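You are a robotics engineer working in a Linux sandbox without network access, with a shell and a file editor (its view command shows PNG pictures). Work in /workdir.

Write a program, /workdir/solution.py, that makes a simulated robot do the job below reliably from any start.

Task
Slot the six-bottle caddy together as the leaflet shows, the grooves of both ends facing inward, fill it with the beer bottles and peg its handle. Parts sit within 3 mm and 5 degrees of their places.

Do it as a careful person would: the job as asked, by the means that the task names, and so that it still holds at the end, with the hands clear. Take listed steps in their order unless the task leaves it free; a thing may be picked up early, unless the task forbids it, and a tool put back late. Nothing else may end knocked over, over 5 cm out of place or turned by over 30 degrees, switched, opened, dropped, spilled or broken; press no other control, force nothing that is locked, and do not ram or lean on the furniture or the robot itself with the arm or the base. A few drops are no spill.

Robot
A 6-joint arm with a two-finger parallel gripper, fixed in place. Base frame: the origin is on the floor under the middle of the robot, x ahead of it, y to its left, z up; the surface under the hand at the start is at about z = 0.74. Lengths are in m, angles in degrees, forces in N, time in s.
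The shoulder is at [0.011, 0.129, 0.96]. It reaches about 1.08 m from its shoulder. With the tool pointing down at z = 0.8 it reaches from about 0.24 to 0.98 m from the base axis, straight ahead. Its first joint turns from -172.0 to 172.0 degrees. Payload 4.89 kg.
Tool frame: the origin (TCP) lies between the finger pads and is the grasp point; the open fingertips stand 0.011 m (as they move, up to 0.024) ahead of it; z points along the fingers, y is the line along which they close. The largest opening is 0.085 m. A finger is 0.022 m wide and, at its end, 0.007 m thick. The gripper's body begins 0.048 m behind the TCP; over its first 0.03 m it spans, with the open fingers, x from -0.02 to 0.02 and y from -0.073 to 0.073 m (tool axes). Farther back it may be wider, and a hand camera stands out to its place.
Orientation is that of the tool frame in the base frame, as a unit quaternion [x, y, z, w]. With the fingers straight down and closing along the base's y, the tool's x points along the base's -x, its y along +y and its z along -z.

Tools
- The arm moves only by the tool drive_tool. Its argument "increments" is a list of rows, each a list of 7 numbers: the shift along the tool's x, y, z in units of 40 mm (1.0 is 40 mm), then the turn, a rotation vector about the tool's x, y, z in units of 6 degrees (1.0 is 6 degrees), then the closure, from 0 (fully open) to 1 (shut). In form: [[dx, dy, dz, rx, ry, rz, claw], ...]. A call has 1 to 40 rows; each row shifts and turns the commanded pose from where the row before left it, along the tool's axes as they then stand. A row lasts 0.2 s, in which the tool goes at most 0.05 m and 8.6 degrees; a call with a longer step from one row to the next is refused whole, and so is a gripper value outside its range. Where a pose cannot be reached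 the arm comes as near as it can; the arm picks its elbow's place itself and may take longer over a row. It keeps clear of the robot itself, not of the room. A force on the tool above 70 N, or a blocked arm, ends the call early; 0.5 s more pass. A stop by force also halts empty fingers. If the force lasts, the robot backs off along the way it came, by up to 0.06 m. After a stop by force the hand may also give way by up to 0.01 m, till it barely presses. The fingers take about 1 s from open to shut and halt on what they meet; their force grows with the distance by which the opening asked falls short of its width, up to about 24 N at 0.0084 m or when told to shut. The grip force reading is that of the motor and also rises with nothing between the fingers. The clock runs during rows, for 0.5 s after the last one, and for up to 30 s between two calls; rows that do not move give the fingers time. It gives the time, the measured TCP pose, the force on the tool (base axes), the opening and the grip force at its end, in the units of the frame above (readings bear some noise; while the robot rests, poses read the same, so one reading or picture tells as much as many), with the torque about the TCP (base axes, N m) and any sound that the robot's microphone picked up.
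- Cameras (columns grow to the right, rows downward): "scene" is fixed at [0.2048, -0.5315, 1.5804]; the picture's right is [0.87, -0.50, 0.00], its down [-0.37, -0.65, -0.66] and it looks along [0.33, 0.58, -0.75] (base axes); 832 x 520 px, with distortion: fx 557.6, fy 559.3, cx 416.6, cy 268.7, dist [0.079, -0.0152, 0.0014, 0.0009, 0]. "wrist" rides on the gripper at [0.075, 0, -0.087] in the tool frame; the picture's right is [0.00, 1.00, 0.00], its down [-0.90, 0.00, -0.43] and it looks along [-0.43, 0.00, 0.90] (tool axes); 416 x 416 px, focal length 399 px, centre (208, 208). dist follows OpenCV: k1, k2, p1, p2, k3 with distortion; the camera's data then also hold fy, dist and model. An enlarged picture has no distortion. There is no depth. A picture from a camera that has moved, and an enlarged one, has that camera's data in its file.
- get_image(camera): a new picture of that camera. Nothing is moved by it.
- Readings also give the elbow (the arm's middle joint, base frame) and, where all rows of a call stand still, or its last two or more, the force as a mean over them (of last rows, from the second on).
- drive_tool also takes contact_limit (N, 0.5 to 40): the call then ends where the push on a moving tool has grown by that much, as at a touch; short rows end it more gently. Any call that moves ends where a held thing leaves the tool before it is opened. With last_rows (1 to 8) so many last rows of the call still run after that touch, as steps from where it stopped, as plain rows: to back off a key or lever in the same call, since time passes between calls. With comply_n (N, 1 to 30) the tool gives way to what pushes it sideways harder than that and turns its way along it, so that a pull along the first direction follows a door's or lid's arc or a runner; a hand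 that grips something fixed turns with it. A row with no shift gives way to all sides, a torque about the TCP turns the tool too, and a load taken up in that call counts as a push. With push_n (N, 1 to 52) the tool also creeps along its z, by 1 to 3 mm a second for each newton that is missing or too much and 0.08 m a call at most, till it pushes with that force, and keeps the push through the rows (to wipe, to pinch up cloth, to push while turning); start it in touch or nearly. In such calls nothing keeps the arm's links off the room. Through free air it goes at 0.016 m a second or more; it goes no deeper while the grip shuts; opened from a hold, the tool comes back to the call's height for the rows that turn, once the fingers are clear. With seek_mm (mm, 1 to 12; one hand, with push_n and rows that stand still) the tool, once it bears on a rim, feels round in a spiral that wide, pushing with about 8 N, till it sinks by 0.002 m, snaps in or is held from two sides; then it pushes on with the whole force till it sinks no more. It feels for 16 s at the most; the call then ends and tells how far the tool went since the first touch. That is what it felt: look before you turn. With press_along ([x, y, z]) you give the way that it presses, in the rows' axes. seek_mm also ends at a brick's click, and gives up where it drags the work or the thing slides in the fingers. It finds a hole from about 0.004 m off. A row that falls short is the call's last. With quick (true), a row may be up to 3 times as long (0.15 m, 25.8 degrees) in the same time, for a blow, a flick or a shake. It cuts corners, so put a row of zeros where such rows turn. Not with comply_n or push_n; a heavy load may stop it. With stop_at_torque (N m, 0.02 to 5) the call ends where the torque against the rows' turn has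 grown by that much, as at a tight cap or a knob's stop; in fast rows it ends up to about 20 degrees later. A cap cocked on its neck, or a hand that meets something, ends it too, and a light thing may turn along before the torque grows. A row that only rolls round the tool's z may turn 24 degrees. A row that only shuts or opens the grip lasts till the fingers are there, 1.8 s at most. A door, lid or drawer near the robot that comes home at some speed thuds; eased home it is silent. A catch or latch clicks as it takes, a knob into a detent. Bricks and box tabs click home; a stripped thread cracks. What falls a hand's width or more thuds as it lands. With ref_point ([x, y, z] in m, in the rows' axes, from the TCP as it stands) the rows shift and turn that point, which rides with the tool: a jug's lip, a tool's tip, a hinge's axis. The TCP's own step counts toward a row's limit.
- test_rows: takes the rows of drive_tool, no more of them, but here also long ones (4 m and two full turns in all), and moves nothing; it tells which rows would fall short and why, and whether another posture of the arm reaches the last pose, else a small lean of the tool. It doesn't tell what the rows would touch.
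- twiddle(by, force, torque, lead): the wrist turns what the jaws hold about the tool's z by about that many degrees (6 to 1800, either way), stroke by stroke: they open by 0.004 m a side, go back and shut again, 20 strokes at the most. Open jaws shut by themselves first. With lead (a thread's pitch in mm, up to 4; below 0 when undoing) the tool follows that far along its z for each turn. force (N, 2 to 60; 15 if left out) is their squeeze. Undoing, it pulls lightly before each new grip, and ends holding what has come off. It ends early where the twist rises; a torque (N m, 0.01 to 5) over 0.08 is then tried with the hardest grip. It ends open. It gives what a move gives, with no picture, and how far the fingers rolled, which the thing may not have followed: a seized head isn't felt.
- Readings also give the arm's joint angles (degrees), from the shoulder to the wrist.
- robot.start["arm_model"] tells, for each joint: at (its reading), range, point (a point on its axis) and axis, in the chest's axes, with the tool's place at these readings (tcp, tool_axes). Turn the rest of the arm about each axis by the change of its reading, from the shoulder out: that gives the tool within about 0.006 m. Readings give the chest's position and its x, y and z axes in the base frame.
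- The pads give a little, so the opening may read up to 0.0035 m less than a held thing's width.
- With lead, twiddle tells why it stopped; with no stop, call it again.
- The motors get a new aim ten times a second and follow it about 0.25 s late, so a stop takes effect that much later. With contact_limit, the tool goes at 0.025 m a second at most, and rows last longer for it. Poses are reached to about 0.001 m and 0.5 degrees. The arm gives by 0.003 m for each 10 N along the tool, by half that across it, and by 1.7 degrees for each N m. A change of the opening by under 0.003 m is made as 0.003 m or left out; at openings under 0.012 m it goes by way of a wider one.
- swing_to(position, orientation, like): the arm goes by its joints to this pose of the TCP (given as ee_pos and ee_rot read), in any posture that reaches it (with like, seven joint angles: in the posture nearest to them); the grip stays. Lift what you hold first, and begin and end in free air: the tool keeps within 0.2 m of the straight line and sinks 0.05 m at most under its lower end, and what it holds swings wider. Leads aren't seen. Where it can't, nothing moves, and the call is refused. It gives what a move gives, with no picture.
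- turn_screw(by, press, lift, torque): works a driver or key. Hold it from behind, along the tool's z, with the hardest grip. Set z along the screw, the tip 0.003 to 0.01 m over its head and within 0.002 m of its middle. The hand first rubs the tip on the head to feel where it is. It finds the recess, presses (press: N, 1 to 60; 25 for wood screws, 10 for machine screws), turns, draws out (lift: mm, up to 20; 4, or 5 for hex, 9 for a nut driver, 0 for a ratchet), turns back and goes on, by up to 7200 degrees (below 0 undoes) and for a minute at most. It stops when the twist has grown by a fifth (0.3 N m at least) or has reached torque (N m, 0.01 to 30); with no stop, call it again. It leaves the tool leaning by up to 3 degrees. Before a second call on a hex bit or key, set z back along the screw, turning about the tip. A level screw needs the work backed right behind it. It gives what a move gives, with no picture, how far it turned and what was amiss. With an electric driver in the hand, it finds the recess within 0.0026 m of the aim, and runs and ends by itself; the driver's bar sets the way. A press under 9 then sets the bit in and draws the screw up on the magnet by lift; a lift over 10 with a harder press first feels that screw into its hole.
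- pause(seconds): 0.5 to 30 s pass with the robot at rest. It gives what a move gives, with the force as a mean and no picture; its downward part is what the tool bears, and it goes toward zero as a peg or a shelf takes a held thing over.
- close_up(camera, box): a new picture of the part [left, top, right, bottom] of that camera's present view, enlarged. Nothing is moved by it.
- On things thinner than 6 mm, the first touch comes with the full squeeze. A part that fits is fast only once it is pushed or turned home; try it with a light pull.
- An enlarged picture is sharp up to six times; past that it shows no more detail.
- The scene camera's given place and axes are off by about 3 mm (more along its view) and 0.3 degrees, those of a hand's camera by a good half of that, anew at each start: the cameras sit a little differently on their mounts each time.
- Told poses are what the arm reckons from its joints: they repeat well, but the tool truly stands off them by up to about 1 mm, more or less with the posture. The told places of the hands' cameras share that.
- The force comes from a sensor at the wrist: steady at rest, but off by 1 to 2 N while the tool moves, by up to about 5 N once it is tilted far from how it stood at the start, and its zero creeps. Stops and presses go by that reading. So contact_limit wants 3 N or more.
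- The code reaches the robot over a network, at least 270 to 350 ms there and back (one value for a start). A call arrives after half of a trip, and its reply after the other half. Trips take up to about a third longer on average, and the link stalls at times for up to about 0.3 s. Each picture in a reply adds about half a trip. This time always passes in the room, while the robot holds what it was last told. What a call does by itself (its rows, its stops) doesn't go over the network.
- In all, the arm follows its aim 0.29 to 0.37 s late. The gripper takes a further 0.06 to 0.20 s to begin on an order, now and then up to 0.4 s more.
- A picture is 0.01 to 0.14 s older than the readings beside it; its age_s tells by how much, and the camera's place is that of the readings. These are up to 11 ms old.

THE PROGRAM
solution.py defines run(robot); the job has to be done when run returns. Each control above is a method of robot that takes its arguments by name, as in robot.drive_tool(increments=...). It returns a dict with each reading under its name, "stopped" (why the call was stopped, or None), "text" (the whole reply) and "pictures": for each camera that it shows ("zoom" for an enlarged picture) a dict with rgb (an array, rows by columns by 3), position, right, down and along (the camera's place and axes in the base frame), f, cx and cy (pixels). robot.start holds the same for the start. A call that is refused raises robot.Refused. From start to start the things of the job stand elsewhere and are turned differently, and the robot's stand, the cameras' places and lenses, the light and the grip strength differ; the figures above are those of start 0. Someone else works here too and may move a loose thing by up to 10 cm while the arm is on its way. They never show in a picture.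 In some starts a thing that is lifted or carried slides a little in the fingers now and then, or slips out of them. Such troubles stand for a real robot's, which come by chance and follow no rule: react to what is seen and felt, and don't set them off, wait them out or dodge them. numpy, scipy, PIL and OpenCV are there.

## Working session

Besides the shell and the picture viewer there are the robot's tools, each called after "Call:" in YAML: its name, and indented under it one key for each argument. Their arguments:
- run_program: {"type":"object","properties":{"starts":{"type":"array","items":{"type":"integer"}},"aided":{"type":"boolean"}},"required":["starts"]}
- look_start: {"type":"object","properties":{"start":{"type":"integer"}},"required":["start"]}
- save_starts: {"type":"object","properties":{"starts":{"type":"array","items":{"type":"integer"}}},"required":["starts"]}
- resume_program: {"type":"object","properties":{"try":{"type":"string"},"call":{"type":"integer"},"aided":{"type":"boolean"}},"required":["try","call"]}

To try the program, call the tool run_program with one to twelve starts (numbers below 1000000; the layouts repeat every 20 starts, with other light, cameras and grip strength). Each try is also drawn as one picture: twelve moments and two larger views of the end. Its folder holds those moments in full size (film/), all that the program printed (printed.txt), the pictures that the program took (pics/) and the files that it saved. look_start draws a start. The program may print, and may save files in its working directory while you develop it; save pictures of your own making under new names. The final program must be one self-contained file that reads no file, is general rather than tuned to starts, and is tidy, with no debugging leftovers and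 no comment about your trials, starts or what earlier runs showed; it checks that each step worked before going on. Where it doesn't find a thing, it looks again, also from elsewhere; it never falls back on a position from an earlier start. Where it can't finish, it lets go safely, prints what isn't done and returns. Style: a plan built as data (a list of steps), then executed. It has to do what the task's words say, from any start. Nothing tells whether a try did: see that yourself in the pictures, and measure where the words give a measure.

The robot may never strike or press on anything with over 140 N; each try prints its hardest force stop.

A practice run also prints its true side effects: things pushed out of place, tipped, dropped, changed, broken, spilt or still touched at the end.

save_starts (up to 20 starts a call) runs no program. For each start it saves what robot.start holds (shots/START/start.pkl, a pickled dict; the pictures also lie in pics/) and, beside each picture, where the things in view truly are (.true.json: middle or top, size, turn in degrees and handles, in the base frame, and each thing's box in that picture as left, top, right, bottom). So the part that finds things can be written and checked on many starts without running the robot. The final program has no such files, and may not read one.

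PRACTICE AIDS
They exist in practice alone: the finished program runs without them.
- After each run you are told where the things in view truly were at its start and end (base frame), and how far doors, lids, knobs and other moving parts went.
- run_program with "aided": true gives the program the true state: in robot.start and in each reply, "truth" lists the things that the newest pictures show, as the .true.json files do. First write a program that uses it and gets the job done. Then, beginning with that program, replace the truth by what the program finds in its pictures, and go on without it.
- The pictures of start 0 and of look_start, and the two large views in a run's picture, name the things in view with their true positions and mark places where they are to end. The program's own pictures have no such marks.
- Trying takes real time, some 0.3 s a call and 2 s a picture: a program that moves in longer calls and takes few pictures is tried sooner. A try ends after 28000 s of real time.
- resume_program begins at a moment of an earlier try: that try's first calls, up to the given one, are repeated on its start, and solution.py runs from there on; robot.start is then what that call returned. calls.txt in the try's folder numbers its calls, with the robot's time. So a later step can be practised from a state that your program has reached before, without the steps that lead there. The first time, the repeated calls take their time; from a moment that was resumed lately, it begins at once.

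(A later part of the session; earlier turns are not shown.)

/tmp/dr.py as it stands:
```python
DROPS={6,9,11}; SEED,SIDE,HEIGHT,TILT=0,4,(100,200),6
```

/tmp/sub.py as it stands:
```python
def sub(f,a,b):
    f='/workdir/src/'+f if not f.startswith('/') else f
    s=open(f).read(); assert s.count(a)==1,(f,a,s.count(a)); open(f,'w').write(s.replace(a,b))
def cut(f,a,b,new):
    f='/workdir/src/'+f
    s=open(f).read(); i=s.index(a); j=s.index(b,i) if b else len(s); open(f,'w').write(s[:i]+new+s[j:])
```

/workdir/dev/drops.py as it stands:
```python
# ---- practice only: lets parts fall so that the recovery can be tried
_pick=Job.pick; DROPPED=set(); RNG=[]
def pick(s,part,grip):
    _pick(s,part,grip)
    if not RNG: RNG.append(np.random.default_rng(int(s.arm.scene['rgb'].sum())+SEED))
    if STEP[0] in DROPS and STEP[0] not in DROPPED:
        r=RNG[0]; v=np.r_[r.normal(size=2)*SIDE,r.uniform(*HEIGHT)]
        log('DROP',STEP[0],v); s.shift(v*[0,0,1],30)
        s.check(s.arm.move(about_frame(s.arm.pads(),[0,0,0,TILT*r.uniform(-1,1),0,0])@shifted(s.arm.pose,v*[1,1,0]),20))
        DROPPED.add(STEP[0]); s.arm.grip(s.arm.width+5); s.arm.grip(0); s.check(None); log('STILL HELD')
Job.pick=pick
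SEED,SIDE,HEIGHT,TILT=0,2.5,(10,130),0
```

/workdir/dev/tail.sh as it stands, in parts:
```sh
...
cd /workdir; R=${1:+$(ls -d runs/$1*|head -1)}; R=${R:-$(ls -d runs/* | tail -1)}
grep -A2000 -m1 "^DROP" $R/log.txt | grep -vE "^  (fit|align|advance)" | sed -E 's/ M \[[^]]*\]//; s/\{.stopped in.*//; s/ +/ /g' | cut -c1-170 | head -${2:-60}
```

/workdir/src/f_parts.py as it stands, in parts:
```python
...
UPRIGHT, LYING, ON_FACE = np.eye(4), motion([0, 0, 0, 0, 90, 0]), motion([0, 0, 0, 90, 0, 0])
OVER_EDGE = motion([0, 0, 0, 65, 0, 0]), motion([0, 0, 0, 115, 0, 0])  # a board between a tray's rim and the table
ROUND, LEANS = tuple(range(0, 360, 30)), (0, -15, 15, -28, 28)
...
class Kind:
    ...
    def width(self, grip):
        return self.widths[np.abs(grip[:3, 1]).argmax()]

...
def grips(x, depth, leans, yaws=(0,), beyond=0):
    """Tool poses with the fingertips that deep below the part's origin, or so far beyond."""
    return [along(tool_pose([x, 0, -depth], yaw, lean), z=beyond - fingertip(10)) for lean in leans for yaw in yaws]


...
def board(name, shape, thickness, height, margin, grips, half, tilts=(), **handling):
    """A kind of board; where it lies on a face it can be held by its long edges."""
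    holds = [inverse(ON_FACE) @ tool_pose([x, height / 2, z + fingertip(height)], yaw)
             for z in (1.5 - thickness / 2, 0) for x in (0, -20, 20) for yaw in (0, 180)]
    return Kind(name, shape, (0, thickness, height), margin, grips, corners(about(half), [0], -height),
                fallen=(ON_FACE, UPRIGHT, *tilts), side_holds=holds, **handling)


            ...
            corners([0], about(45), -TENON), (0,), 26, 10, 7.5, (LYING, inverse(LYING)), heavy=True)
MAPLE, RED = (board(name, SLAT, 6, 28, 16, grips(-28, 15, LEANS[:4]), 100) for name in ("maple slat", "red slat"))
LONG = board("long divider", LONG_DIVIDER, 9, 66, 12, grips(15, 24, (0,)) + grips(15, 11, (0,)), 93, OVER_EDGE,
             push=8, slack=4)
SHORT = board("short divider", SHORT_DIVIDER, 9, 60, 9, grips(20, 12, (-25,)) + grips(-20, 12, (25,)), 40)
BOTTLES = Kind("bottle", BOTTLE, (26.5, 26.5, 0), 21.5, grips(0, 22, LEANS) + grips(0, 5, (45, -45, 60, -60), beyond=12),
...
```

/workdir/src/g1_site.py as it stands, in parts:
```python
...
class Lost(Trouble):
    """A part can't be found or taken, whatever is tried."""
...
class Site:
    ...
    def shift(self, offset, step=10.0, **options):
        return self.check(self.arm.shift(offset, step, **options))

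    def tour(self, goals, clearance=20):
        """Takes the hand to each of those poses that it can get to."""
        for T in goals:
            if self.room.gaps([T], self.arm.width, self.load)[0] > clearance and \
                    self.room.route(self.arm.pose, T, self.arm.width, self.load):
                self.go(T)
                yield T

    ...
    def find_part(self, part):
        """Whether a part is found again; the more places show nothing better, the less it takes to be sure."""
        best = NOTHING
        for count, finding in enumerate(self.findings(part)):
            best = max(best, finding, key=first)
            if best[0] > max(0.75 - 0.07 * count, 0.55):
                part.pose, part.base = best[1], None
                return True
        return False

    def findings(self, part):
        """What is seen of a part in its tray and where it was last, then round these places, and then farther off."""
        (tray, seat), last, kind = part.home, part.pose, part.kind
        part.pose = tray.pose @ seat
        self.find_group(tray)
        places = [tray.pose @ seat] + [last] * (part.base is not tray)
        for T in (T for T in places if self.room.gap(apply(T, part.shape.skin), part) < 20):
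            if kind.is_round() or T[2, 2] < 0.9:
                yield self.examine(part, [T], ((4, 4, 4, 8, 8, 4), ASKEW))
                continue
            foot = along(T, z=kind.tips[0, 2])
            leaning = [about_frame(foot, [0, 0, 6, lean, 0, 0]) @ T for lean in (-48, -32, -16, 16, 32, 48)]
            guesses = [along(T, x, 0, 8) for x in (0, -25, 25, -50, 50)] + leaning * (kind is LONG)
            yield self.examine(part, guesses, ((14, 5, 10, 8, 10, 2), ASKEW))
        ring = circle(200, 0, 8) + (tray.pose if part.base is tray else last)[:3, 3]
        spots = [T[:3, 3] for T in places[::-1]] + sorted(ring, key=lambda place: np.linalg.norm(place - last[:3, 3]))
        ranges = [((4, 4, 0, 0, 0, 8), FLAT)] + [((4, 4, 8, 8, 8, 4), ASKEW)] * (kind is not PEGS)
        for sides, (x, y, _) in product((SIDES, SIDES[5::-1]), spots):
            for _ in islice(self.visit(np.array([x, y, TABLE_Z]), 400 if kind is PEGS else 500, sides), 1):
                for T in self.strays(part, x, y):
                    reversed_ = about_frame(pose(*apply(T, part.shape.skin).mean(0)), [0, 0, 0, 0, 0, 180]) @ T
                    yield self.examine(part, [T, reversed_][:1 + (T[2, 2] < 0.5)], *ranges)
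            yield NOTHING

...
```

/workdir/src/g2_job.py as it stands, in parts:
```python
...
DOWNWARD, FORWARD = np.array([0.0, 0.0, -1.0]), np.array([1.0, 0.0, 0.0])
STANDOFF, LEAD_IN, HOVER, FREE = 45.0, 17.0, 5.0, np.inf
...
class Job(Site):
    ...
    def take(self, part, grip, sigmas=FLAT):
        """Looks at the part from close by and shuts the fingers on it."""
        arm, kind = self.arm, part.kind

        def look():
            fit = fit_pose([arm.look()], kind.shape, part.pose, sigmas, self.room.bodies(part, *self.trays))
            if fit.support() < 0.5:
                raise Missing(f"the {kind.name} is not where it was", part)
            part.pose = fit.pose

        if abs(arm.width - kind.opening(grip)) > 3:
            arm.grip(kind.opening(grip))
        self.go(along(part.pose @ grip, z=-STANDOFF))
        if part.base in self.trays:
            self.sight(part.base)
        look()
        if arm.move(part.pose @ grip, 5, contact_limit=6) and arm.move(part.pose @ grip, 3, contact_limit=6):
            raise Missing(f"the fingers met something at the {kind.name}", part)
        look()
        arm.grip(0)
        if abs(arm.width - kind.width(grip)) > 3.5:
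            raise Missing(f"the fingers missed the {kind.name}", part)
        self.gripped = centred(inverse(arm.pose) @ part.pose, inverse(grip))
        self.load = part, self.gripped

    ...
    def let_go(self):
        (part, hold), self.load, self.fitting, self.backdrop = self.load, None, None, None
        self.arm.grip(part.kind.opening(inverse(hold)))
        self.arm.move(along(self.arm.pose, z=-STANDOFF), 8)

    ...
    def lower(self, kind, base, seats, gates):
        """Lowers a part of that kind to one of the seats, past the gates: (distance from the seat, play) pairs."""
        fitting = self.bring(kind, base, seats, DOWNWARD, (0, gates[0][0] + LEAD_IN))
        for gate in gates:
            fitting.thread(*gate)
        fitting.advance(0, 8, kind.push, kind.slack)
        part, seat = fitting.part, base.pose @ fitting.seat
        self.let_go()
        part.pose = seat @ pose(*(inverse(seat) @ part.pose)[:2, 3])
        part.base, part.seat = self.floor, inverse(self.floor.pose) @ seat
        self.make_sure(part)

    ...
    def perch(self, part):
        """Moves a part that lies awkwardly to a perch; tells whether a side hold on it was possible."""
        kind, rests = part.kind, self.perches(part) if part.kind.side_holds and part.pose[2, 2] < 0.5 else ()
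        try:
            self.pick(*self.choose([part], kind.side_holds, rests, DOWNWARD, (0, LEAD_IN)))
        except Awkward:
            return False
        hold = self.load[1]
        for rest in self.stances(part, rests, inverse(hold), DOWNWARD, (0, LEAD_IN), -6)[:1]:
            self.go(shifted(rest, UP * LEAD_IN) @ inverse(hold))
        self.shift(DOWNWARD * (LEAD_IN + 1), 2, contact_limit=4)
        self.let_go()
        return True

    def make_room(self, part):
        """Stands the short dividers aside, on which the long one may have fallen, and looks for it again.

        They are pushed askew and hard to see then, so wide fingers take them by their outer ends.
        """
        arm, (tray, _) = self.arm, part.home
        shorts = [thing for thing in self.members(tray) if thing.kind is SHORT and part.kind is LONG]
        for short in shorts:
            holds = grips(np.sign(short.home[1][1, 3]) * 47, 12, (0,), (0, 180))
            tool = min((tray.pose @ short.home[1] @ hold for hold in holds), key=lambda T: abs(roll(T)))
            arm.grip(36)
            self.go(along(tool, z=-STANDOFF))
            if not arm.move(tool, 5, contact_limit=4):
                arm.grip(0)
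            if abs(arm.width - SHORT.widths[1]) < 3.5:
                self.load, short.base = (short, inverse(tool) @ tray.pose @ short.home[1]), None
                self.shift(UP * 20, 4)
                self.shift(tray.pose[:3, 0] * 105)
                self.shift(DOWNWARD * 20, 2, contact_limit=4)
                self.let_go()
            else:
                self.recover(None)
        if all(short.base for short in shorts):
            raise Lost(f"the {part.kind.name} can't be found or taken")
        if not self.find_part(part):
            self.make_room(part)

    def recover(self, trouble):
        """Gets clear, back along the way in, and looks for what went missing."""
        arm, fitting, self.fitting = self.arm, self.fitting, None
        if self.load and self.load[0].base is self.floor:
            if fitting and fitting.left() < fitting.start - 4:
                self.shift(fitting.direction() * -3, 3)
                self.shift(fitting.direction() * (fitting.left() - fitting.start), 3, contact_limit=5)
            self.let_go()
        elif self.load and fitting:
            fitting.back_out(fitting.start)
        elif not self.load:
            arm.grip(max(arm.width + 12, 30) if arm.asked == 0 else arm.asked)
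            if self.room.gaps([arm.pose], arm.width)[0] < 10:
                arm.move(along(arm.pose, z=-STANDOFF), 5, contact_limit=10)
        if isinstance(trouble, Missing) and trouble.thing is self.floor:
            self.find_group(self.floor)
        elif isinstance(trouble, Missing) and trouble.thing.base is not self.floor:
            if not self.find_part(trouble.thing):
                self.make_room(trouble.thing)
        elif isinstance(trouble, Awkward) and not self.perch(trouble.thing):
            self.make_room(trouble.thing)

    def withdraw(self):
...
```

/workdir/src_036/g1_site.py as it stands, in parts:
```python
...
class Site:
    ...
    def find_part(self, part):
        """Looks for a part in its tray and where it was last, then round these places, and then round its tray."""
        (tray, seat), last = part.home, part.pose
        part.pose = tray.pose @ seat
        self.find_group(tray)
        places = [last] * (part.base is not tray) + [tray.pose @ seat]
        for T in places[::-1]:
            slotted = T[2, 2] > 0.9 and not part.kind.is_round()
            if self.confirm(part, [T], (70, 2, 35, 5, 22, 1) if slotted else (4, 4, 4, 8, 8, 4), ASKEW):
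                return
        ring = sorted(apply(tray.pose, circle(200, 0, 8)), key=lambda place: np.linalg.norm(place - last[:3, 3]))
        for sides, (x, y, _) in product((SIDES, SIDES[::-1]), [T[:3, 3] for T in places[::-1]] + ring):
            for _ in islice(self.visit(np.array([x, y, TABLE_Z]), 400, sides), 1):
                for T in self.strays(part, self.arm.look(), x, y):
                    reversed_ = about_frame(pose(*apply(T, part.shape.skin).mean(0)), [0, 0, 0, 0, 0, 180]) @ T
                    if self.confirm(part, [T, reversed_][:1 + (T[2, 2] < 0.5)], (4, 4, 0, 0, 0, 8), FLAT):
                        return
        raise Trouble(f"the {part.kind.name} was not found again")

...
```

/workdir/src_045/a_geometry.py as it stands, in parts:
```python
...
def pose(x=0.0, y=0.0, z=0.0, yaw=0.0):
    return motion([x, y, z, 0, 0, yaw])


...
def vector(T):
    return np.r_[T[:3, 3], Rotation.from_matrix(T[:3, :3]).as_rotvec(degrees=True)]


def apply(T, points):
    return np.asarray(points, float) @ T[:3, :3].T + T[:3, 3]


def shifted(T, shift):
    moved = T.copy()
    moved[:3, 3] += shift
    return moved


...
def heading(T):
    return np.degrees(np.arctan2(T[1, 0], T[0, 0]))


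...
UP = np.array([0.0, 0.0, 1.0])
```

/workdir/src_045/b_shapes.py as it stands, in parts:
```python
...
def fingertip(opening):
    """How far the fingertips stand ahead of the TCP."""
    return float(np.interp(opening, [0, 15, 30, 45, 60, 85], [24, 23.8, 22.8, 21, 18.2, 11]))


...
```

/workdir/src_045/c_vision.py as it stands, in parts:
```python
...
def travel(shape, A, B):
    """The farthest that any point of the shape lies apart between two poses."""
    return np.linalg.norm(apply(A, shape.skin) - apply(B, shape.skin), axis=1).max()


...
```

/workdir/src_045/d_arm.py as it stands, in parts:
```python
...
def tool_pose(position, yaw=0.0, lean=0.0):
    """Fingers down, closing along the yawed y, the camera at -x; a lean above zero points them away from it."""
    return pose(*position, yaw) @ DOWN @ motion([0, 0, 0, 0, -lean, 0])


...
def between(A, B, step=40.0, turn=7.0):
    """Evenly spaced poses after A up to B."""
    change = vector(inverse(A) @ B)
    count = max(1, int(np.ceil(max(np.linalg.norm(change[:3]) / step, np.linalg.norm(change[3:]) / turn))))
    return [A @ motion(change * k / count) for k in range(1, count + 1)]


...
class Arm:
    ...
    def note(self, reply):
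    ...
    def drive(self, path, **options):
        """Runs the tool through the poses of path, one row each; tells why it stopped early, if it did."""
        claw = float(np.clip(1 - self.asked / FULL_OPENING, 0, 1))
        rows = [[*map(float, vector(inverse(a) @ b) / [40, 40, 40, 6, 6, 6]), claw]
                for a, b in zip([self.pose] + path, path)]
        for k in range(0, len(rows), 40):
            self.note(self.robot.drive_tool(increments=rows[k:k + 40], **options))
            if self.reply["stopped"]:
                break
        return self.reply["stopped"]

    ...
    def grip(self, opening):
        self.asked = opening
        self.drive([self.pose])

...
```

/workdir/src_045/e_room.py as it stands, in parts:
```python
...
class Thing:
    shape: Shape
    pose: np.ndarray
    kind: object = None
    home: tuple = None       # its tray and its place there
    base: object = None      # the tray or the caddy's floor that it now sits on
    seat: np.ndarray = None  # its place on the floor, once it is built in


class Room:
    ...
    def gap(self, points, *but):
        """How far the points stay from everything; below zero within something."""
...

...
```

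View /workdir/view/p.png

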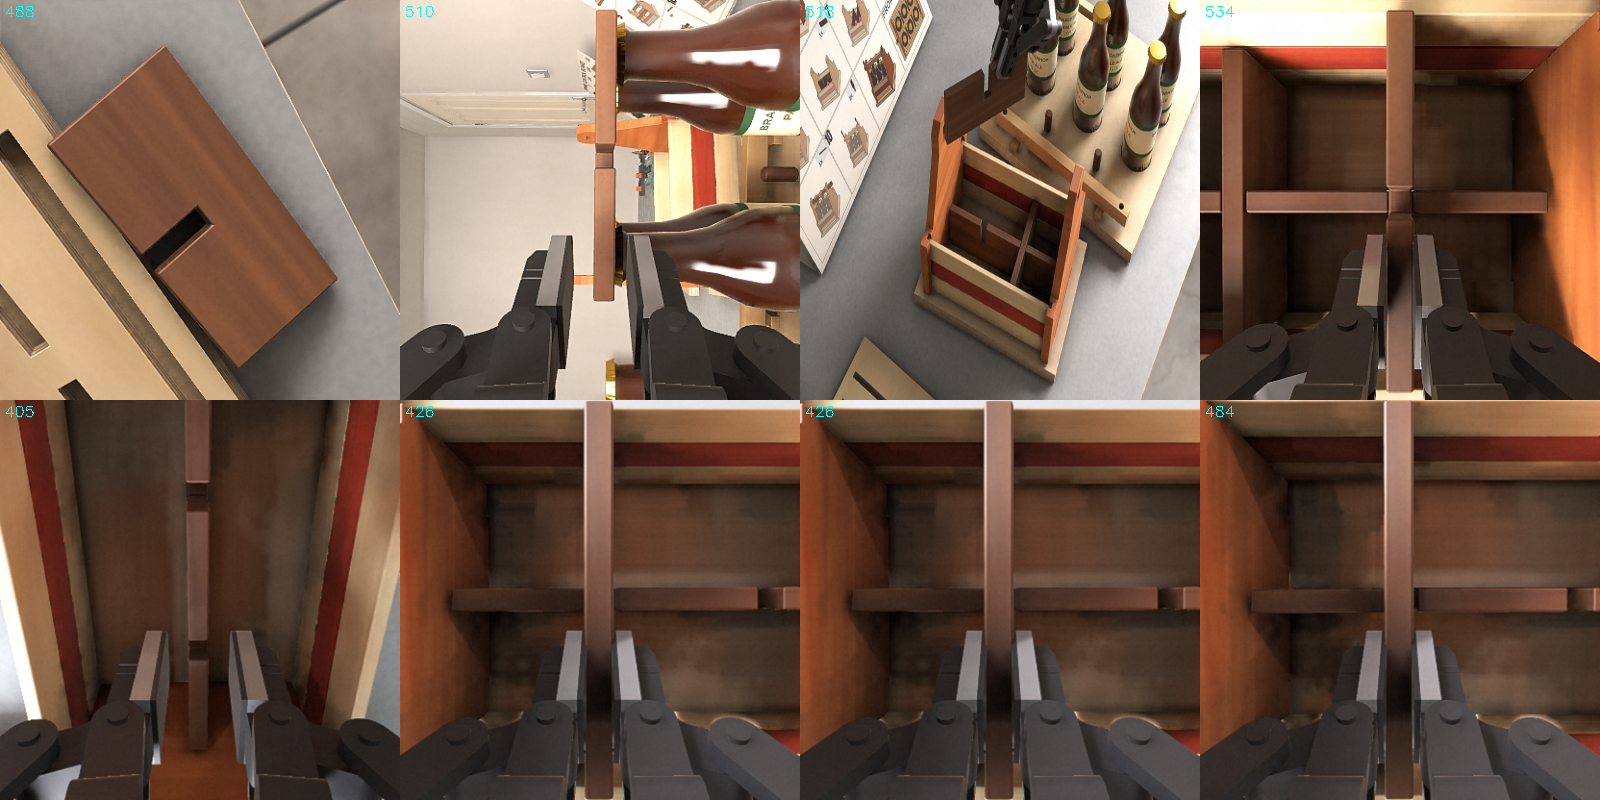

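```bash
cd /workdir; export OMP_NUM_THREADS=1; python3 - <<'E'
exec(open('/tmp/sub.py').read())
sub('f_parts.py','grips(-28, 15, LEANS[:4]), 100) for name in ("maple slat", "red slat"))','grips(-28, 15, LEANS[:4]) + grips(-28, 10, (0,)), 100)\n              for name in ("maple slat", "red slat"))')
sub('f_parts.py','grips(-20, 12, (25,)), 40)','grips(-20, 12, (25,)), 40, OVER_EDGE)')
sub('e_room.py','''    seat: np.ndarray = None  # its place on the floor, once it is built in
''','''    seat: np.ndarray = None  # its place on the floor, once it is built in
    misses: tuple = ()       # poses at which the fingers shut on nothing
''')
sub('g1_site.py','''        for count, finding in enumerate(self.findings(part)):
            best = max(best, finding, key=first)
''','''        for count, (share, T) in enumerate(self.findings(part)):
            doubt = 0.2 * sum(travel(part.shape, T, missed) < 30 for missed in part.misses) if share else 0
            best = max(best, (share - doubt, T), key=first)
''')
sub('g1_site.py','''places = [tray.pose @ seat] + [last] * (part.base is not tray)''','''places = [last] * (part.base is not tray) + [tray.pose @ seat]''')
sub('g1_site.py','''for T in places[::-1]]''','''for T in places]''')
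sub('g1_site.py','''"""What is seen of a part in its tray and where it was last, then''','''"""What is seen of a part where it was last and in its tray, then''')
sub('g2_job.py','''        if abs(arm.width - kind.width(grip)) > 3.5:
''','''        if abs(arm.width - kind.width(grip)) > 3.5:
            part.misses += (part.pose,)
''')
sub('g2_job.py','''part.pose = seat @ pose(*(inverse(seat) @ part.pose)[:2, 3])''','''part.pose = seat @ pose(*np.clip((inverse(seat) @ part.pose)[:2, 3], -1, 1))''')
sub('g2_job.py','''        self.shift(DOWNWARD * (LEAD_IN + 1), 2, contact_limit=4)
        self.let_go()
        return True
''','''        self.shift(DOWNWARD * (LEAD_IN - 1), 2, contact_limit=4)
        self.let_go()
        return True

    def drag(self, board):
        """Draws a lying board away from what it lies against, under the shut fingers; tells whether it could."""
        points, across = apply(board.pose, board.shape.skin), board.pose[:3, 2]
        if ON_FACE is not board.kind.fallen[0] or abs(across[2]) > 0.2:
            return False
        way = max((across, -across), key=lambda way: self.room.gap(points + 20 * way + 10 * UP, board))
        top = np.r_[points.mean(0)[:2], points[:, 2].max() + fingertip(0) + 10] + 4 * way
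        self.arm.grip(0)
        for _ in self.tour((tool_pose(top, heading(board.pose) + turn) for turn in (90, -90)), 0):
            self.shift(DOWNWARD * 14, 2, contact_limit=4)
            self.shift(20 * way, 3, push_n=6)
            self.shift(UP * STANDOFF)
            board.pose = shifted(board.pose, 20 * way)
            return True
        return False
''')
sub('g2_job.py','''    def make_room(self, part):
        """Stands the short dividers aside, on which the long one may have fallen, and looks for it again.
''','''    def make_room(self, part):
        """Stands the short dividers aside, on which the long one may have fallen; tells whether it moved any.
''')
sub('g2_job.py','''        if all(short.base for short in shorts):
            raise Lost(f"the {part.kind.name} can't be found or taken")
        if not self.find_part(part):
            self.make_room(part)
''','''        return not all(short.base for short in shorts)

    def regain(self, part):
        while not self.find_part(part):
            if not self.make_room(part):
                raise Lost(f"the {part.kind.name} was not found again")
''')
sub('g2_job.py','''            if not self.find_part(trouble.thing):
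                self.make_room(trouble.thing)
        elif isinstance(trouble, Awkward) and not self.perch(trouble.thing):
            self.make_room(trouble.thing)
''','''            self.regain(trouble.thing)
        elif isinstance(trouble, Awkward) and not self.perch(trouble.thing):
            if not (self.make_room(trouble.thing) or self.drag(trouble.thing)):
                raise Lost(f"the {trouble.thing.kind.name} can't be taken as it lies")
            self.regain(trouble.thing)
''')
E
dev/build.sh 7 047_start100 222
```

```text
END call 225 real 551 cpu 67
```

Call:
resume_program:
  try: "047_start100"
  call: 222
  aided: true

```text
start 100: the program ran to its end; ended at 724 s after 96 calls; force stops 0; side effects: none; picture: runs/048_start100/film.png
truly, at the start (base frame, m): caddy floor middle [0.628, 0.084, 0.749], turned -153.0 degrees; caddy end middle [0.632, 0.508, 0.854], turned -90.0 degrees; handle peg middle [0.591, -0.368, 0.762], turned 30.0 degrees; caddy end middle [0.632, -0.336, 0.854], turned 90.0 degrees; handle peg middle [0.622, -0.132, 0.766], turned 90.0 degrees; maple slat middle [0.614, 0.424, 0.765], turned 0.0 degrees; maple slat middle [0.614, 0.322, 0.765], turned 0.0 degrees; red slat middle [0.614, 0.458, 0.765], turned 0.0 degrees; red slat middle [0.614, 0.356, 0.765], turned 0.0 degrees; maple slat middle [0.614, 0.288, 0.765], turned 0.0 degrees; maple slat middle [0.614, 0.39, 0.765], turned 0.0 degrees; long divider middle [0.435, 0.39, 0.784], turned -90.0 degrees; short divider middle [0.479, 0.463, 0.781], turned -90.0 degrees; short divider middle [0.479, 0.317, 0.781], turned -90.0 degrees; small beer bottle middle [0.472, -0.192, 0.837], turned -150.0 degrees; small beer bottle middle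 [0.572, -0.192, 0.837], turned -125.0 degrees
truly, at the end (base frame, m): caddy floor middle [0.628, 0.085, 0.749], turned -153.0 degrees; caddy end middle [0.719, 0.131, 0.852], turned -153.0 degrees; handle peg middle [0.591, -0.368, 0.762], turned 30.0 degrees; caddy end middle [0.537, 0.038, 0.852], turned 27.0 degrees; handle peg middle [0.622, -0.132, 0.766], turned 90.0 degrees; maple slat middle [0.659, 0.026, 0.772], turned 27.0 degrees; maple slat middle [0.614, 0.32, 0.765], turned 0.0 degrees; red slat middle [0.657, 0.026, 0.8], turned 27.0 degrees; red slat middle [0.598, 0.143, 0.8], turned -153.0 degrees; maple slat middle [0.614, 0.288, 0.765], turned 0.0 degrees; maple slat middle [0.597, 0.143, 0.772], turned 27.0 degrees; long divider middle [0.435, 0.39, 0.784], turned -90.0 degrees; short divider middle [0.479, 0.463, 0.781], turned -90.0 degrees; short divider middle [0.479, 0.317, 0.781], turned -90.0 degrees; small beer bottle middle [0.472, -0.192, 0.837], turned -150.0 degrees; small beer bottle middle [0.572, -0.192, 0.837], turned -125.0 degrees
6 222 resumed
6 234 no way to bring the red slat to its place
6 251 no way to bring the red slat to its place
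6 269 the red slat is not where it was
done
```

```bash
cd /workdir; F='s/ M \[[^]]*\]//; s/\{.stopped in.*//; s/stopped in row.*//; s/array//g; s/ +/ /g'; grep -B8 -A14 "^TROUBLE 269" runs/048_start100/log.txt | sed -E "$F" | cut -c1-140; OMP_NUM_THREADS=1 python3 dev/show.py 048_start100 269 2>&1 | tail -1
```

```text
 d263 t593 r13 [ 646.1 -246.7 966. ] F [ 0.2 -0.4 0.5] w28.1 
 d264 t595 r9 [ 645.9 -246.3 950. ] F [ 0. -0.4 0.1] w28.1 {'contact_limit': 4} 
 d265 t597 r1 [ 645.8 -246.3 950.1] F [ 0.2 -0.5 0.4] w36.0 
 d266 t599 r6 [ 646.3 -245.6 994.6] F [-0.1 -0.8 -0.4] w36.0 
 choose [ 637.73 -257.82 928.03] grip [3] roll -90
 d267 t600 r1 [ 646.3 -245.8 994.5] F [ 0.2 -0.6 -0.3] w22.0 
 d268 t608 r32 [ 613.1 -297.4 927.4] F [ 1.1 -0.4 0.3] w22.0 
 fit [269] [ 0.44 -0.06 0.35 0. 0. -0.21] sup [0.17] [152] 0.0s
TROUBLE 269 Missing('the red slat is not where it was')
 d272 t610 r1 [ 613.1 -297.4 927.5] F [ 1.4 -0.3 0.7] w22.0 
 d273 t620 r40 [ 582.6 279.6 1170.6] F [ 0.8 -1.3 0. ] w22.0 
 d274 t622 r8 [ 495.5 390.5 1171.3] F [ 0.4 -1.1 0.3] w22.0 
 fit [275, 276] sup [0.51 0.71] [306 463] 0.1s
 fit [275, 276] sup [0.5 0.54] [313 471] 0.1s
 fit [275, 276] sup [0.51 0.7 ] [306 463] 0.1s
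 fit [275, 276] sup [0.5 0.7] [306 463] 0.1s
 d277 t635 r34 [ 626.2 -273.8 1182.3] F [ 0.4 -0.6 0.1] w22.0 
 d279 t641 r23 [ 629.2 -220.8 1184.1] F [-0.3 -1.1 -0.2] w22.0 
 d281 t649 r33 [ 660. -272.9 1184. ] F [-0.3 0. 0.5] w22.0 
 confirm [278, 280, 282] [ 637.05 -258.22 923.83 85.76 -28.01 -29.04] [0.95 0.65 0.82] 0.89
 choose [ 637.05 -258.22 923.83] grip [3] roll -88
 d283 t659 r40 [ 613.6 -297.3 936.8] F [ 1.2 -0.3 0.3] w22.0 
 d284 t660 r2 [ 614.3 -296.6 923.1] F [ 0.5 -0.8 0. ] w22.0 
```

View /workdir/view/p.png

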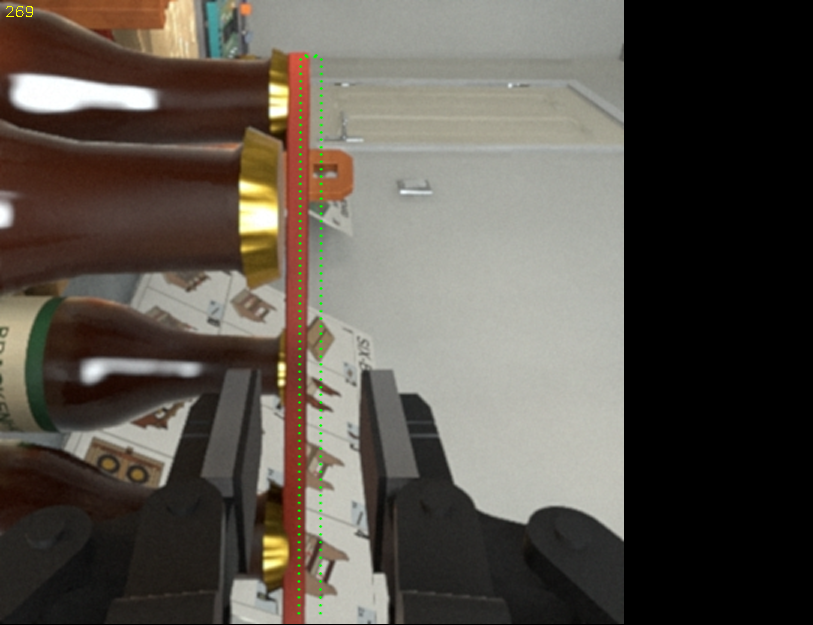

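```bash
cd /workdir; python3 - <<'E'
exec(open('/tmp/sub.py').read())
cut('d_arm.py','        rows = [[*map(float, vector(inverse(a)','        return self.reply["stopped"]','''        for k in range(0, len(path), 38):
            poses = [self.pose, *between(self.pose, path[k], 45, 8.2), *path[k + 1:k + 38]]
            rows = [[*map(float, vector(inverse(a) @ b) / [40, 40, 40, 6, 6, 6]), claw] for a, b in zip(poses, poses[1:])]
            self.note(self.robot.drive_tool(increments=rows, **options))
            if self.reply["stopped"]:
                break
''')
E
sed -n '/def drive/,/def move/p' src/d_arm.py; rm -rf runs/047_start{100,101,103,105,107,119,122,124,128,131} runs/045* runs/046* runs/048* runs/044_start11{0,3,8}
echo "DROPS={2,13,18,20}; SEED,SIDE,HEIGHT,TILT=0,3,(80,200),4" > /tmp/dr.py; EXTRA="dev/drops.py /tmp/dr.py" dev/build.sh
```

```text
    def drive(self, path, **options):
        """Runs the tool through the poses of path, one row each; tells why it stopped early, if it did."""
        claw = float(np.clip(1 - self.asked / FULL_OPENING, 0, 1))
        for k in range(0, len(path), 38):
            poses = [self.pose, *between(self.pose, path[k], 45, 8.2), *path[k + 1:k + 38]]
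            rows = [[*map(float, vector(inverse(a) @ b) / [40, 40, 40, 6, 6, 6]), claw] for a, b in zip(poses, poses[1:])]
            self.note(self.robot.drive_tool(increments=rows, **options))
            if self.reply["stopped"]:
                break
        return self.reply["stopped"]

    def move(self, target, step=10.0, **options):
```

Call:
run_program:
  starts: [120,121,123,125,126,127,129,130]
  aided: true

```text
start 120: the program ran to its end; ended at 466 s after 144 calls; force stops 0; side effects: none; picture: runs/049_start120/film.png
truly, at the start (base frame, m): caddy floor middle [0.628, 0.085, 0.749], turned -153.0 degrees; caddy end middle [0.632, 0.508, 0.854], turned -90.0 degrees; caddy end middle [0.632, -0.336, 0.854], turned 90.0 degrees; handle peg middle [0.622, -0.132, 0.766], turned 90.0 degrees; maple slat middle [0.614, 0.424, 0.765], turned 0.0 degrees; maple slat middle [0.614, 0.322, 0.765], turned 0.0 degrees; red slat middle [0.614, 0.458, 0.765], turned 0.0 degrees; red slat middle [0.614, 0.356, 0.765], turned 0.0 degrees; maple slat middle [0.614, 0.288, 0.765], turned 0.0 degrees; maple slat middle [0.614, 0.39, 0.765], turned 0.0 degrees; long divider middle [0.435, 0.39, 0.784], turned -90.0 degrees; short divider middle [0.479, 0.463, 0.781], turned -90.0 degrees; short divider middle [0.479, 0.317, 0.781], turned -90.0 degrees; small beer bottle middle [0.472, -0.192, 0.837], turned -150.0 degrees; small beer bottle middle [0.572, -0.192, 0.837], turned -125.0 degrees; small beer bottle middle [0.672, -0.192, 0.837], turned -100.0 degrees
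truly, at the end (base frame, m): caddy floor middle [0.628, 0.085, 0.749], turned -153.0 degrees; caddy end middle [0.719, 0.131, 0.852], turned -153.0 degrees; handle peg middle [0.591, -0.368, 0.762], turned 30.0 degrees; caddy end middle [0.631, -0.297, 0.856], turned 90.0 degrees; handle peg middle [0.622, -0.132, 0.766], turned 90.0 degrees; maple slat middle [0.614, 0.424, 0.765], turned 0.0 degrees; maple slat middle [0.614, 0.322, 0.765], turned 0.0 degrees; red slat middle [0.614, 0.458, 0.765], turned 0.0 degrees; red slat middle [0.614, 0.356, 0.765], turned 0.0 degrees; maple slat middle [0.614, 0.288, 0.765], turned 0.0 degrees; maple slat middle [0.614, 0.39, 0.765], turned 0.0 degrees; long divider middle [0.435, 0.39, 0.784], turned -90.0 degrees; short divider middle [0.479, 0.463, 0.781], turned -90.0 degrees; short divider middle [0.479, 0.317, 0.781], turned -90.0 degrees; small beer bottle middle [0.472, -0.192, 0.837], turned -150.0 degrees; small beer bottle middle [0.572, -0.192, 0.837], turned -125.0 degrees
2 68 the end slipped out of the fingers
gave up 2 the end was not found again

start 121: the program ran to its end; ended at 1267 s after 522 calls; force stops 0; side effects: none; picture: runs/049_start121/film.png
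truly, at the start (base frame, m): caddy floor middle [0.765, 0.198, 0.749], turned -171.0 degrees; caddy end middle [0.782, 0.608, 0.854], turned -90.0 degrees; handle peg middle [0.672, -0.032, 0.766], turned 90.0 degrees; caddy end middle [0.782, -0.236, 0.854], turned 90.0 degrees; handle peg middle [0.772, -0.032, 0.766], turned 90.0 degrees; maple slat middle [0.764, 0.524, 0.765], turned 0.0 degrees; maple slat middle [0.764, 0.422, 0.765], turned 0.0 degrees; red slat middle [0.764, 0.558, 0.765], turned 0.0 degrees; red slat middle [0.764, 0.456, 0.765], turned 0.0 degrees; maple slat middle [0.764, 0.388, 0.765], turned 0.0 degrees; maple slat middle [0.764, 0.49, 0.765], turned 0.0 degrees; long divider middle [0.585, 0.49, 0.784], turned -90.0 degrees; short divider middle [0.629, 0.563, 0.781], turned -90.0 degrees; short divider middle [0.629, 0.417, 0.781], turned -90.0 degrees; small beer bottle middle [0.622, -0.092, 0.837], turned -150.0 degrees; small beer bottle middle [0.722, -0.092, 0.837], turned -125.0 degrees
truly, at the end (base frame, m): caddy floor middle [0.765, 0.198, 0.749], turned -171.0 degrees; caddy end middle [0.664, 0.182, 0.852], turned 9.0 degrees; handle peg middle [0.672, -0.032, 0.766], turned 90.0 degrees; caddy end middle [0.866, 0.213, 0.852], turned -171.0 degrees; handle peg middle [0.772, -0.032, 0.766], turned 90.0 degrees; maple slat middle [0.775, 0.133, 0.772], turned 9.0 degrees; maple slat middle [0.776, 0.133, 0.828], turned 9.0 degrees; red slat middle [0.776, 0.133, 0.8], turned 9.0 degrees; red slat middle [0.755, 0.263, 0.8], turned 9.0 degrees; maple slat middle [0.755, 0.263, 0.828], turned 9.0 degrees; maple slat middle [0.754, 0.263, 0.772], turned 9.0 degrees; long divider middle [0.765, 0.198, 0.785],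 turned -171.0 degrees; short divider middle [0.732, 0.193, 0.788], turned -81.0 degrees; short divider middle [0.798, 0.203, 0.788], turned -81.0 degrees; small beer bottle middle [0.622, -0.092, 0.837], turned -150.0 degrees; small beer bottle middle [0.722, -0.092, 0.837], turned -125.0 degrees
2 68 the end slipped out of the fingers
13 421 the bottle slipped out of the fingers
gave up 13 the bottle was not found again

start 123: the program ran to its end; ended at 2036 s after 1043 calls; force stops 0; side effects: none; picture: runs/049_start123/film.png
truly, at the start (base frame, m): caddy floor middle [0.653, 0.07, 0.749], turned -164.0 degrees; caddy end middle [0.704, 0.507, 0.854], turned -94.0 degrees; handle peg middle [0.572, -0.14, 0.766], turned 92.0 degrees; caddy end middle [0.688, -0.341, 0.854], turned 92.0 degrees; handle peg middle [0.672, -0.137, 0.766], turned 92.0 degrees; maple slat middle [0.68, 0.424, 0.765], turned -4.0 degrees; maple slat middle [0.673, 0.323, 0.765], turned -4.0 degrees; red slat middle [0.683, 0.458, 0.765], turned -4.0 degrees; red slat middle [0.675, 0.356, 0.765], turned -4.0 degrees; maple slat middle [0.671, 0.289, 0.765], turned -4.0 degrees; maple slat middle [0.678, 0.39, 0.765], turned -4.0 degrees; long divider middle [0.499, 0.403, 0.784], turned -94.0 degrees; short divider middle [0.549, 0.473, 0.781], turned -94.0 degrees; short divider middle [0.538, 0.327, 0.781], turned -94.0 degrees; small beer bottle middle [0.523, -0.201, 0.837], turned -148.0 degrees; small beer bottle middle [0.623, -0.198, 0.837], turned -123.0 degrees
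truly, at the end (base frame, m): caddy floor middle [0.654, 0.07, 0.749], turned -164.0 degrees; caddy end middle [0.752, 0.099, 0.852], turned -164.0 degrees; handle peg middle [0.766, 0.103, 0.952], turned 31.0 degrees; caddy end middle [0.556, 0.043, 0.852], turned 16.0 degrees; handle peg middle [0.542, 0.038, 0.952], turned -133.0 degrees; maple slat middle [0.672, 0.007, 0.772], turned 16.0 degrees; maple slat middle [0.672, 0.007, 0.828], turned 16.0 degrees; red slat middle [0.673, 0.007, 0.8], turned 16.0 degrees; red slat middle [0.637, 0.134, 0.8], turned 16.0 degrees; maple slat middle [0.636, 0.134, 0.828], turned 16.0 degrees; maple slat middle [0.637, 0.134, 0.772], turned 16.0 degrees; long divider middle [0.654, 0.071, 0.785], turned -164.0 degrees; short divider middle [0.622, 0.061, 0.788], turned 106.0 degrees; short divider middle [0.686, 0.08, 0.788], turned 106.0 degrees; small beer bottle middle [0.58, 0.083, 0.841], turned -103.0 degrees; small beer bottle middle [0.644, 0.102, 0.841], turned -109.0 degrees
2 72 the end slipped out of the fingers
13 434 the bottle slipped out of the fingers
18 625 the handle slipped out of the fingers
18 649 the handle slipped out of the fingers
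19 836 the handle does not go in
20 975 the peg slipped out of the fingers
done

start 125: the program ran to its end; ended at 1240 s after 518 calls; force stops 0; side effects: none; picture: runs/049_start125/film.png
truly, at the start (base frame, m): caddy floor middle [0.758, 0.101, 0.749], turned 2.0 degrees; caddy end middle [0.82, 0.502, 0.854], turned -95.0 degrees; handle peg middle [0.631, -0.149, 0.766], turned 96.0 degrees; caddy end middle [0.762, -0.34, 0.854], turned 96.0 degrees; handle peg middle [0.884, -0.269, 0.762], turned 107.0 degrees; maple slat middle [0.794, 0.42, 0.765], turned -5.0 degrees; maple slat middle [0.785, 0.319, 0.765], turned -5.0 degrees; red slat middle [0.797, 0.454, 0.765], turned -5.0 degrees; red slat middle [0.788, 0.353, 0.765], turned -5.0 degrees; maple slat middle [0.782, 0.285, 0.765], turned -5.0 degrees; maple slat middle [0.791, 0.386, 0.765], turned -5.0 degrees; long divider middle [0.613, 0.403, 0.784], turned -95.0 degrees; short divider middle [0.663, 0.472, 0.781], turned -95.0 degrees; short divider middle [0.65, 0.326, 0.781], turned -95.0 degrees; small beer bottle middle [0.588, -0.214, 0.837], turned -144.0 degrees; small beer bottle middle [0.687, -0.203, 0.837], turned -119.0 degrees
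truly, at the end (base frame, m): caddy floor middle [0.758, 0.101, 0.749], turned 2.0 degrees; caddy end middle [0.656, 0.098, 0.852], turned 2.0 degrees; handle peg middle [0.631, -0.149, 0.766], turned 96.0 degrees; caddy end middle [0.86, 0.104, 0.852], turned -178.0 degrees; handle peg middle [0.884, -0.269, 0.762], turned 107.0 degrees; maple slat middle [0.76, 0.036, 0.772], turned 2.0 degrees; maple slat middle [0.76, 0.035, 0.828], turned 2.0 degrees; red slat middle [0.76, 0.035, 0.8], turned 2.0 degrees; red slat middle [0.756, 0.167, 0.8], turned 2.0 degrees; maple slat middle [0.756, 0.167, 0.828], turned 2.0 degrees; maple slat middle [0.756, 0.167, 0.772], turned 2.0 degrees; long divider middle [0.758, 0.101, 0.785], turned -178.0 degrees; short divider middle [0.724, 0.1, 0.788], turned 92.0 degrees; short divider middle [0.791, 0.102, 0.788], turned 92.0 degrees; small beer bottle middle [0.588, -0.214, 0.837], turned -144.0 degrees; small beer bottle middle [0.687, -0.203, 0.837], turned -119.0 degrees
2 69 the end slipped out of the fingers
13 439 the bottle slipped out of the fingers
gave up 13 the bottle was not found again

start 126: the program ran to its end; ended at 1590 s after 669 calls; force stops 0; side effects: none; picture: runs/049_start126/film.png
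truly, at the start (base frame, m): caddy floor middle [0.612, 0.131, 0.749], turned -92.0 degrees; caddy end middle [0.661, 0.553, 0.854], turned -94.0 degrees; handle peg middle [0.522, -0.082, 0.766], turned 90.0 degrees; caddy end middle [0.632, -0.286, 0.854], turned 90.0 degrees; handle peg middle [0.474, -0.314, 0.762], turned -68.0 degrees; maple slat middle [0.638, 0.47, 0.765], turned -4.0 degrees; maple slat middle [0.631, 0.368, 0.765], turned -4.0 degrees; red slat middle [0.64, 0.504, 0.765], turned -4.0 degrees; red slat middle [0.633, 0.402, 0.765], turned -4.0 degrees; maple slat middle [0.629, 0.334, 0.765], turned -4.0 degrees; maple slat middle [0.635, 0.436, 0.765], turned -4.0 degrees; long divider middle [0.457, 0.447, 0.784], turned -94.0 degrees; short divider middle [0.505, 0.517, 0.781], turned -94.0 degrees; short divider middle [0.496, 0.371, 0.781], turned -94.0 degrees; small beer bottle middle [0.472, -0.142, 0.837], turned -150.0 degrees; small beer bottle middle [0.572, -0.142, 0.837], turned -125.0 degrees
truly, at the end (base frame, m): caddy floor middle [0.615, 0.129, 0.749], turned -94.0 degrees; caddy end middle [0.623, 0.231, 0.852], turned -94.0 degrees; handle peg middle [0.522, -0.082, 0.766], turned 90.0 degrees; caddy end middle [0.609, 0.027, 0.852], turned 86.0 degrees; handle peg middle [0.474, -0.314, 0.762], turned -68.0 degrees; maple slat middle [0.681, 0.125, 0.828], turned 86.0 degrees; red slat middle [0.682, 0.125, 0.8], turned 86.0 degrees; red slat middle [0.55, 0.134, 0.8], turned 86.0 degrees; maple slat middle [0.55, 0.134, 0.828], turned 86.0 degrees; maple slat middle [0.55, 0.133, 0.772], turned 86.0 degrees; long divider middle [0.616, 0.129, 0.785], turned -94.0 degrees; short divider middle [0.614, 0.095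, 0.788], turned 176.0 degrees; short divider middle [0.618, 0.163, 0.788], turned 177.0 degrees; small beer bottle middle [0.472, -0.142, 0.837], turned -150.0 degrees; small beer bottle middle [0.572, -0.142, 0.837], turned -125.0 degrees; small beer bottle middle [0.691, -0.069, 0.788], turned -8.0 degrees
2 66 the end slipped out of the fingers
11 444 the short divider does not go in
13 526 the bottle slipped out of the fingers
gave up 13 the bottle was not found again

start 127: the program ran to its end; ended at 1935 s after 859 calls; force stops 0; side effects: none; picture: runs/049_start127/film.png
truly, at the start (base frame, m): caddy floor middle [0.642, 0.181, 0.749], turned -99.0 degrees; caddy end middle [0.711, 0.601, 0.854], turned -95.0 degrees; handle peg middle [0.563, -0.045, 0.766], turned 90.0 degrees; caddy end middle [0.672, -0.249, 0.854], turned 90.0 degrees; handle peg middle [0.663, -0.045, 0.766], turned 90.0 degrees; maple slat middle [0.685, 0.519, 0.765], turned -5.0 degrees; maple slat middle [0.676, 0.418, 0.765], turned -5.0 degrees; red slat middle [0.688, 0.553, 0.765], turned -5.0 degrees; red slat middle [0.679, 0.451, 0.765], turned -5.0 degrees; maple slat middle [0.673, 0.384, 0.765], turned -5.0 degrees; maple slat middle [0.682, 0.485, 0.765], turned -5.0 degrees; long divider middle [0.504, 0.501, 0.784], turned -95.0 degrees; short divider middle [0.554, 0.57, 0.781], turned -95.0 degrees; short divider middle [0.541, 0.425, 0.781], turned -95.0 degrees; small beer bottle middle [0.513, -0.104, 0.837], turned -150.0 degrees; small beer bottle middle [0.613, -0.105, 0.837], turned -125.0 degrees
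truly, at the end (base frame, m): caddy floor middle [0.643, 0.18, 0.749], turned -99.0 degrees; caddy end middle [0.627, 0.079, 0.852], turned 81.0 degrees; handle peg middle [0.661, 0.295, 0.952], turned 98.0 degrees; caddy end middle [0.659, 0.282, 0.852], turned -99.0 degrees; handle peg middle [0.625, 0.064, 0.952], turned -62.0 degrees; maple slat middle [0.708, 0.17, 0.828], turned 81.0 degrees; red slat middle [0.578, 0.191, 0.8], turned 81.0 degrees; maple slat middle [0.578, 0.191, 0.828], turned 81.0 degrees; maple slat middle [0.578, 0.191, 0.772], turned 81.0 degrees; short divider middle [0.638, 0.146, 0.788], turned 171.0 degrees; short divider middle [0.649, 0.213, 0.788], turned 171.0 degrees; small beer bottle middle [0.665, 0.108, 0.841], turned -69.0 degrees; small beer bottle middle [0.676, 0.174, 0.841], turned -105.0 degrees; small beer bottle middle [0.599, 0.119, 0.841], turned -78.0 degrees; small beer bottle middle [0.61, 0.186, 0.841], turned -54.0 degrees; small beer bottle middle [0.62, 0.252, 0.841], turned 55.0 degrees
2 71 the end slipped out of the fingers
8 253 the maple slat slipped out of the fingers
13 445 the bottle slipped out of the fingers
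17 618 the fingers met something at the bottle
18 688 the handle slipped out of the fingers
20 792 the peg slipped out of the fingers
done

start 129: the program ran to its end; ended at 395 s after 158 calls; force stops 0; side effects: none; picture: runs/049_start129/film.png
truly, at the start (base frame, m): caddy floor middle [0.738, 0.189, 0.749], turned -92.0 degrees; caddy end middle [0.782, 0.608, 0.854], turned -90.0 degrees; handle peg middle [0.639, -0.036, 0.766], turned 91.0 degrees; caddy end middle [0.753, -0.238, 0.854], turned 91.0 degrees; handle peg middle [0.739, -0.035, 0.766], turned 91.0 degrees; maple slat middle [0.764, 0.524, 0.765], turned 0.0 degrees; maple slat middle [0.764, 0.422, 0.765], turned 0.0 degrees; red slat middle [0.764, 0.558, 0.765], turned 0.0 degrees; red slat middle [0.764, 0.456, 0.765], turned 0.0 degrees; maple slat middle [0.764, 0.388, 0.765], turned 0.0 degrees; maple slat middle [0.764, 0.49, 0.765], turned 0.0 degrees; long divider middle [0.585, 0.49, 0.784], turned -90.0 degrees; short divider middle [0.629, 0.563, 0.781], turned -90.0 degrees; short divider middle [0.629, 0.417, 0.781], turned -90.0 degrees; small beer bottle middle [0.59, -0.097, 0.837], turned -149.0 degrees; small beer bottle middle [0.69, -0.095, 0.837], turned -124.0 degrees
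truly, at the end (base frame, m): caddy floor middle [0.738, 0.189, 0.749], turned -92.0 degrees; caddy end middle [0.785, 0.495, 0.785], turned -100.0 degrees; handle peg middle [0.639, -0.036, 0.766], turned 91.0 degrees; caddy end middle [0.742, 0.29, 0.852], turned -92.0 degrees; handle peg middle [0.739, -0.035, 0.766], turned 91.0 degrees; maple slat middle [0.764, 0.524, 0.765], turned 0.0 degrees; maple slat middle [0.764, 0.42, 0.765], turned 0.0 degrees; red slat middle [0.764, 0.556, 0.765], turned 0.0 degrees; red slat middle [0.764, 0.456, 0.765], turned 0.0 degrees; maple slat middle [0.764, 0.386, 0.765], turned 0.0 degrees; maple slat middle [0.764, 0.49, 0.765], turned 0.0 degrees; long divider middle [0.585, 0.49, 0.784], turned -90.0 degrees; short divider middle [0.629, 0.563, 0.781], turned -90.0 degrees; short divider middle [0.629, 0.417, 0.781], turned -90.0 degrees; small beer bottle middle [0.59, -0.097, 0.837], turned -149.0 degrees; small beer bottle middle [0.69, -0.095, 0.837], turned -124.0 degrees
2 72 the end slipped out of the fingers
2 95 the caddy is not where it was
2 103 the caddy is not where it was
2 111 the caddy is not where it was
2 119 the caddy is not where it was
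2 127 the caddy is not where it was
2 135 the caddy is not where it was
2 143 the caddy is not where it was
gave up 2 the caddy is not where it was

start 130: the program ran to its end; ended at 1193 s after 585 calls; force stops 0; side effects: none; picture: runs/049_start130/film.png
truly, at the start (base frame, m): caddy floor middle [0.75, 0.135, 0.749], turned -97.0 degrees; caddy end middle [0.732, 0.558, 0.854], turned -90.0 degrees; handle peg middle [0.609, -0.091, 0.766], turned 89.0 degrees; caddy end middle [0.717, -0.296, 0.854], turned 89.0 degrees; handle peg middle [0.709, -0.092, 0.766], turned 89.0 degrees; maple slat middle [0.714, 0.474, 0.765], turned 0.0 degrees; maple slat middle [0.714, 0.372, 0.765], turned 0.0 degrees; red slat middle [0.714, 0.508, 0.765], turned 0.0 degrees; red slat middle [0.714, 0.406, 0.765], turned 0.0 degrees; maple slat middle [0.714, 0.338, 0.765], turned 0.0 degrees; maple slat middle [0.714, 0.44, 0.765], turned 0.0 degrees; long divider middle [0.535, 0.44, 0.784], turned -90.0 degrees; short divider middle [0.579, 0.513, 0.781], turned -90.0 degrees; short divider middle [0.579, 0.367, 0.781], turned -90.0 degrees; small beer bottle middle [0.558, -0.151, 0.837], turned -151.0 degrees; small beer bottle middle [0.658, -0.152, 0.837], turned -126.0 degrees
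truly, at the end (base frame, m): caddy floor middle [0.75, 0.135, 0.749], turned -97.0 degrees; caddy end middle [0.737, 0.033, 0.852], turned 82.0 degrees; handle peg middle [0.608, -0.092, 0.766], turned 89.0 degrees; caddy end middle [0.764, 0.236, 0.852], turned -97.0 degrees; maple slat middle [0.816, 0.126, 0.772], turned 83.0 degrees; maple slat middle [0.816, 0.126, 0.828], turned 83.0 degrees; red slat middle [0.816, 0.126, 0.8], turned 83.0 degrees; red slat middle [0.686, 0.142, 0.8], turned 83.0 degrees; maple slat middle [0.686, 0.143, 0.828], turned 83.0 degrees; maple slat middle [0.686, 0.143, 0.772], turned 82.0 degrees; long divider middle [0.751, 0.135, 0.785], turned -97.0 degrees; short divider middle [0.747, 0.102, 0.788], turned 173.0 degrees; short divider middle [0.756, 0.168, 0.788], turned 172.0 degrees; small beer bottle middle [0.774, 0.063, 0.841], turned -68.0 degrees; small beer bottle middle [0.784, 0.13, 0.841], turned -103.0 degrees; small beer bottle middle [0.674, -0.106, 0.786], turned -118.0 degrees
2 75 the end slipped out of the fingers
13 426 the bottle slipped out of the fingers
17 579 no way to bring the bottle to its place
gave up 17 the bottle can't be taken as it lies
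```

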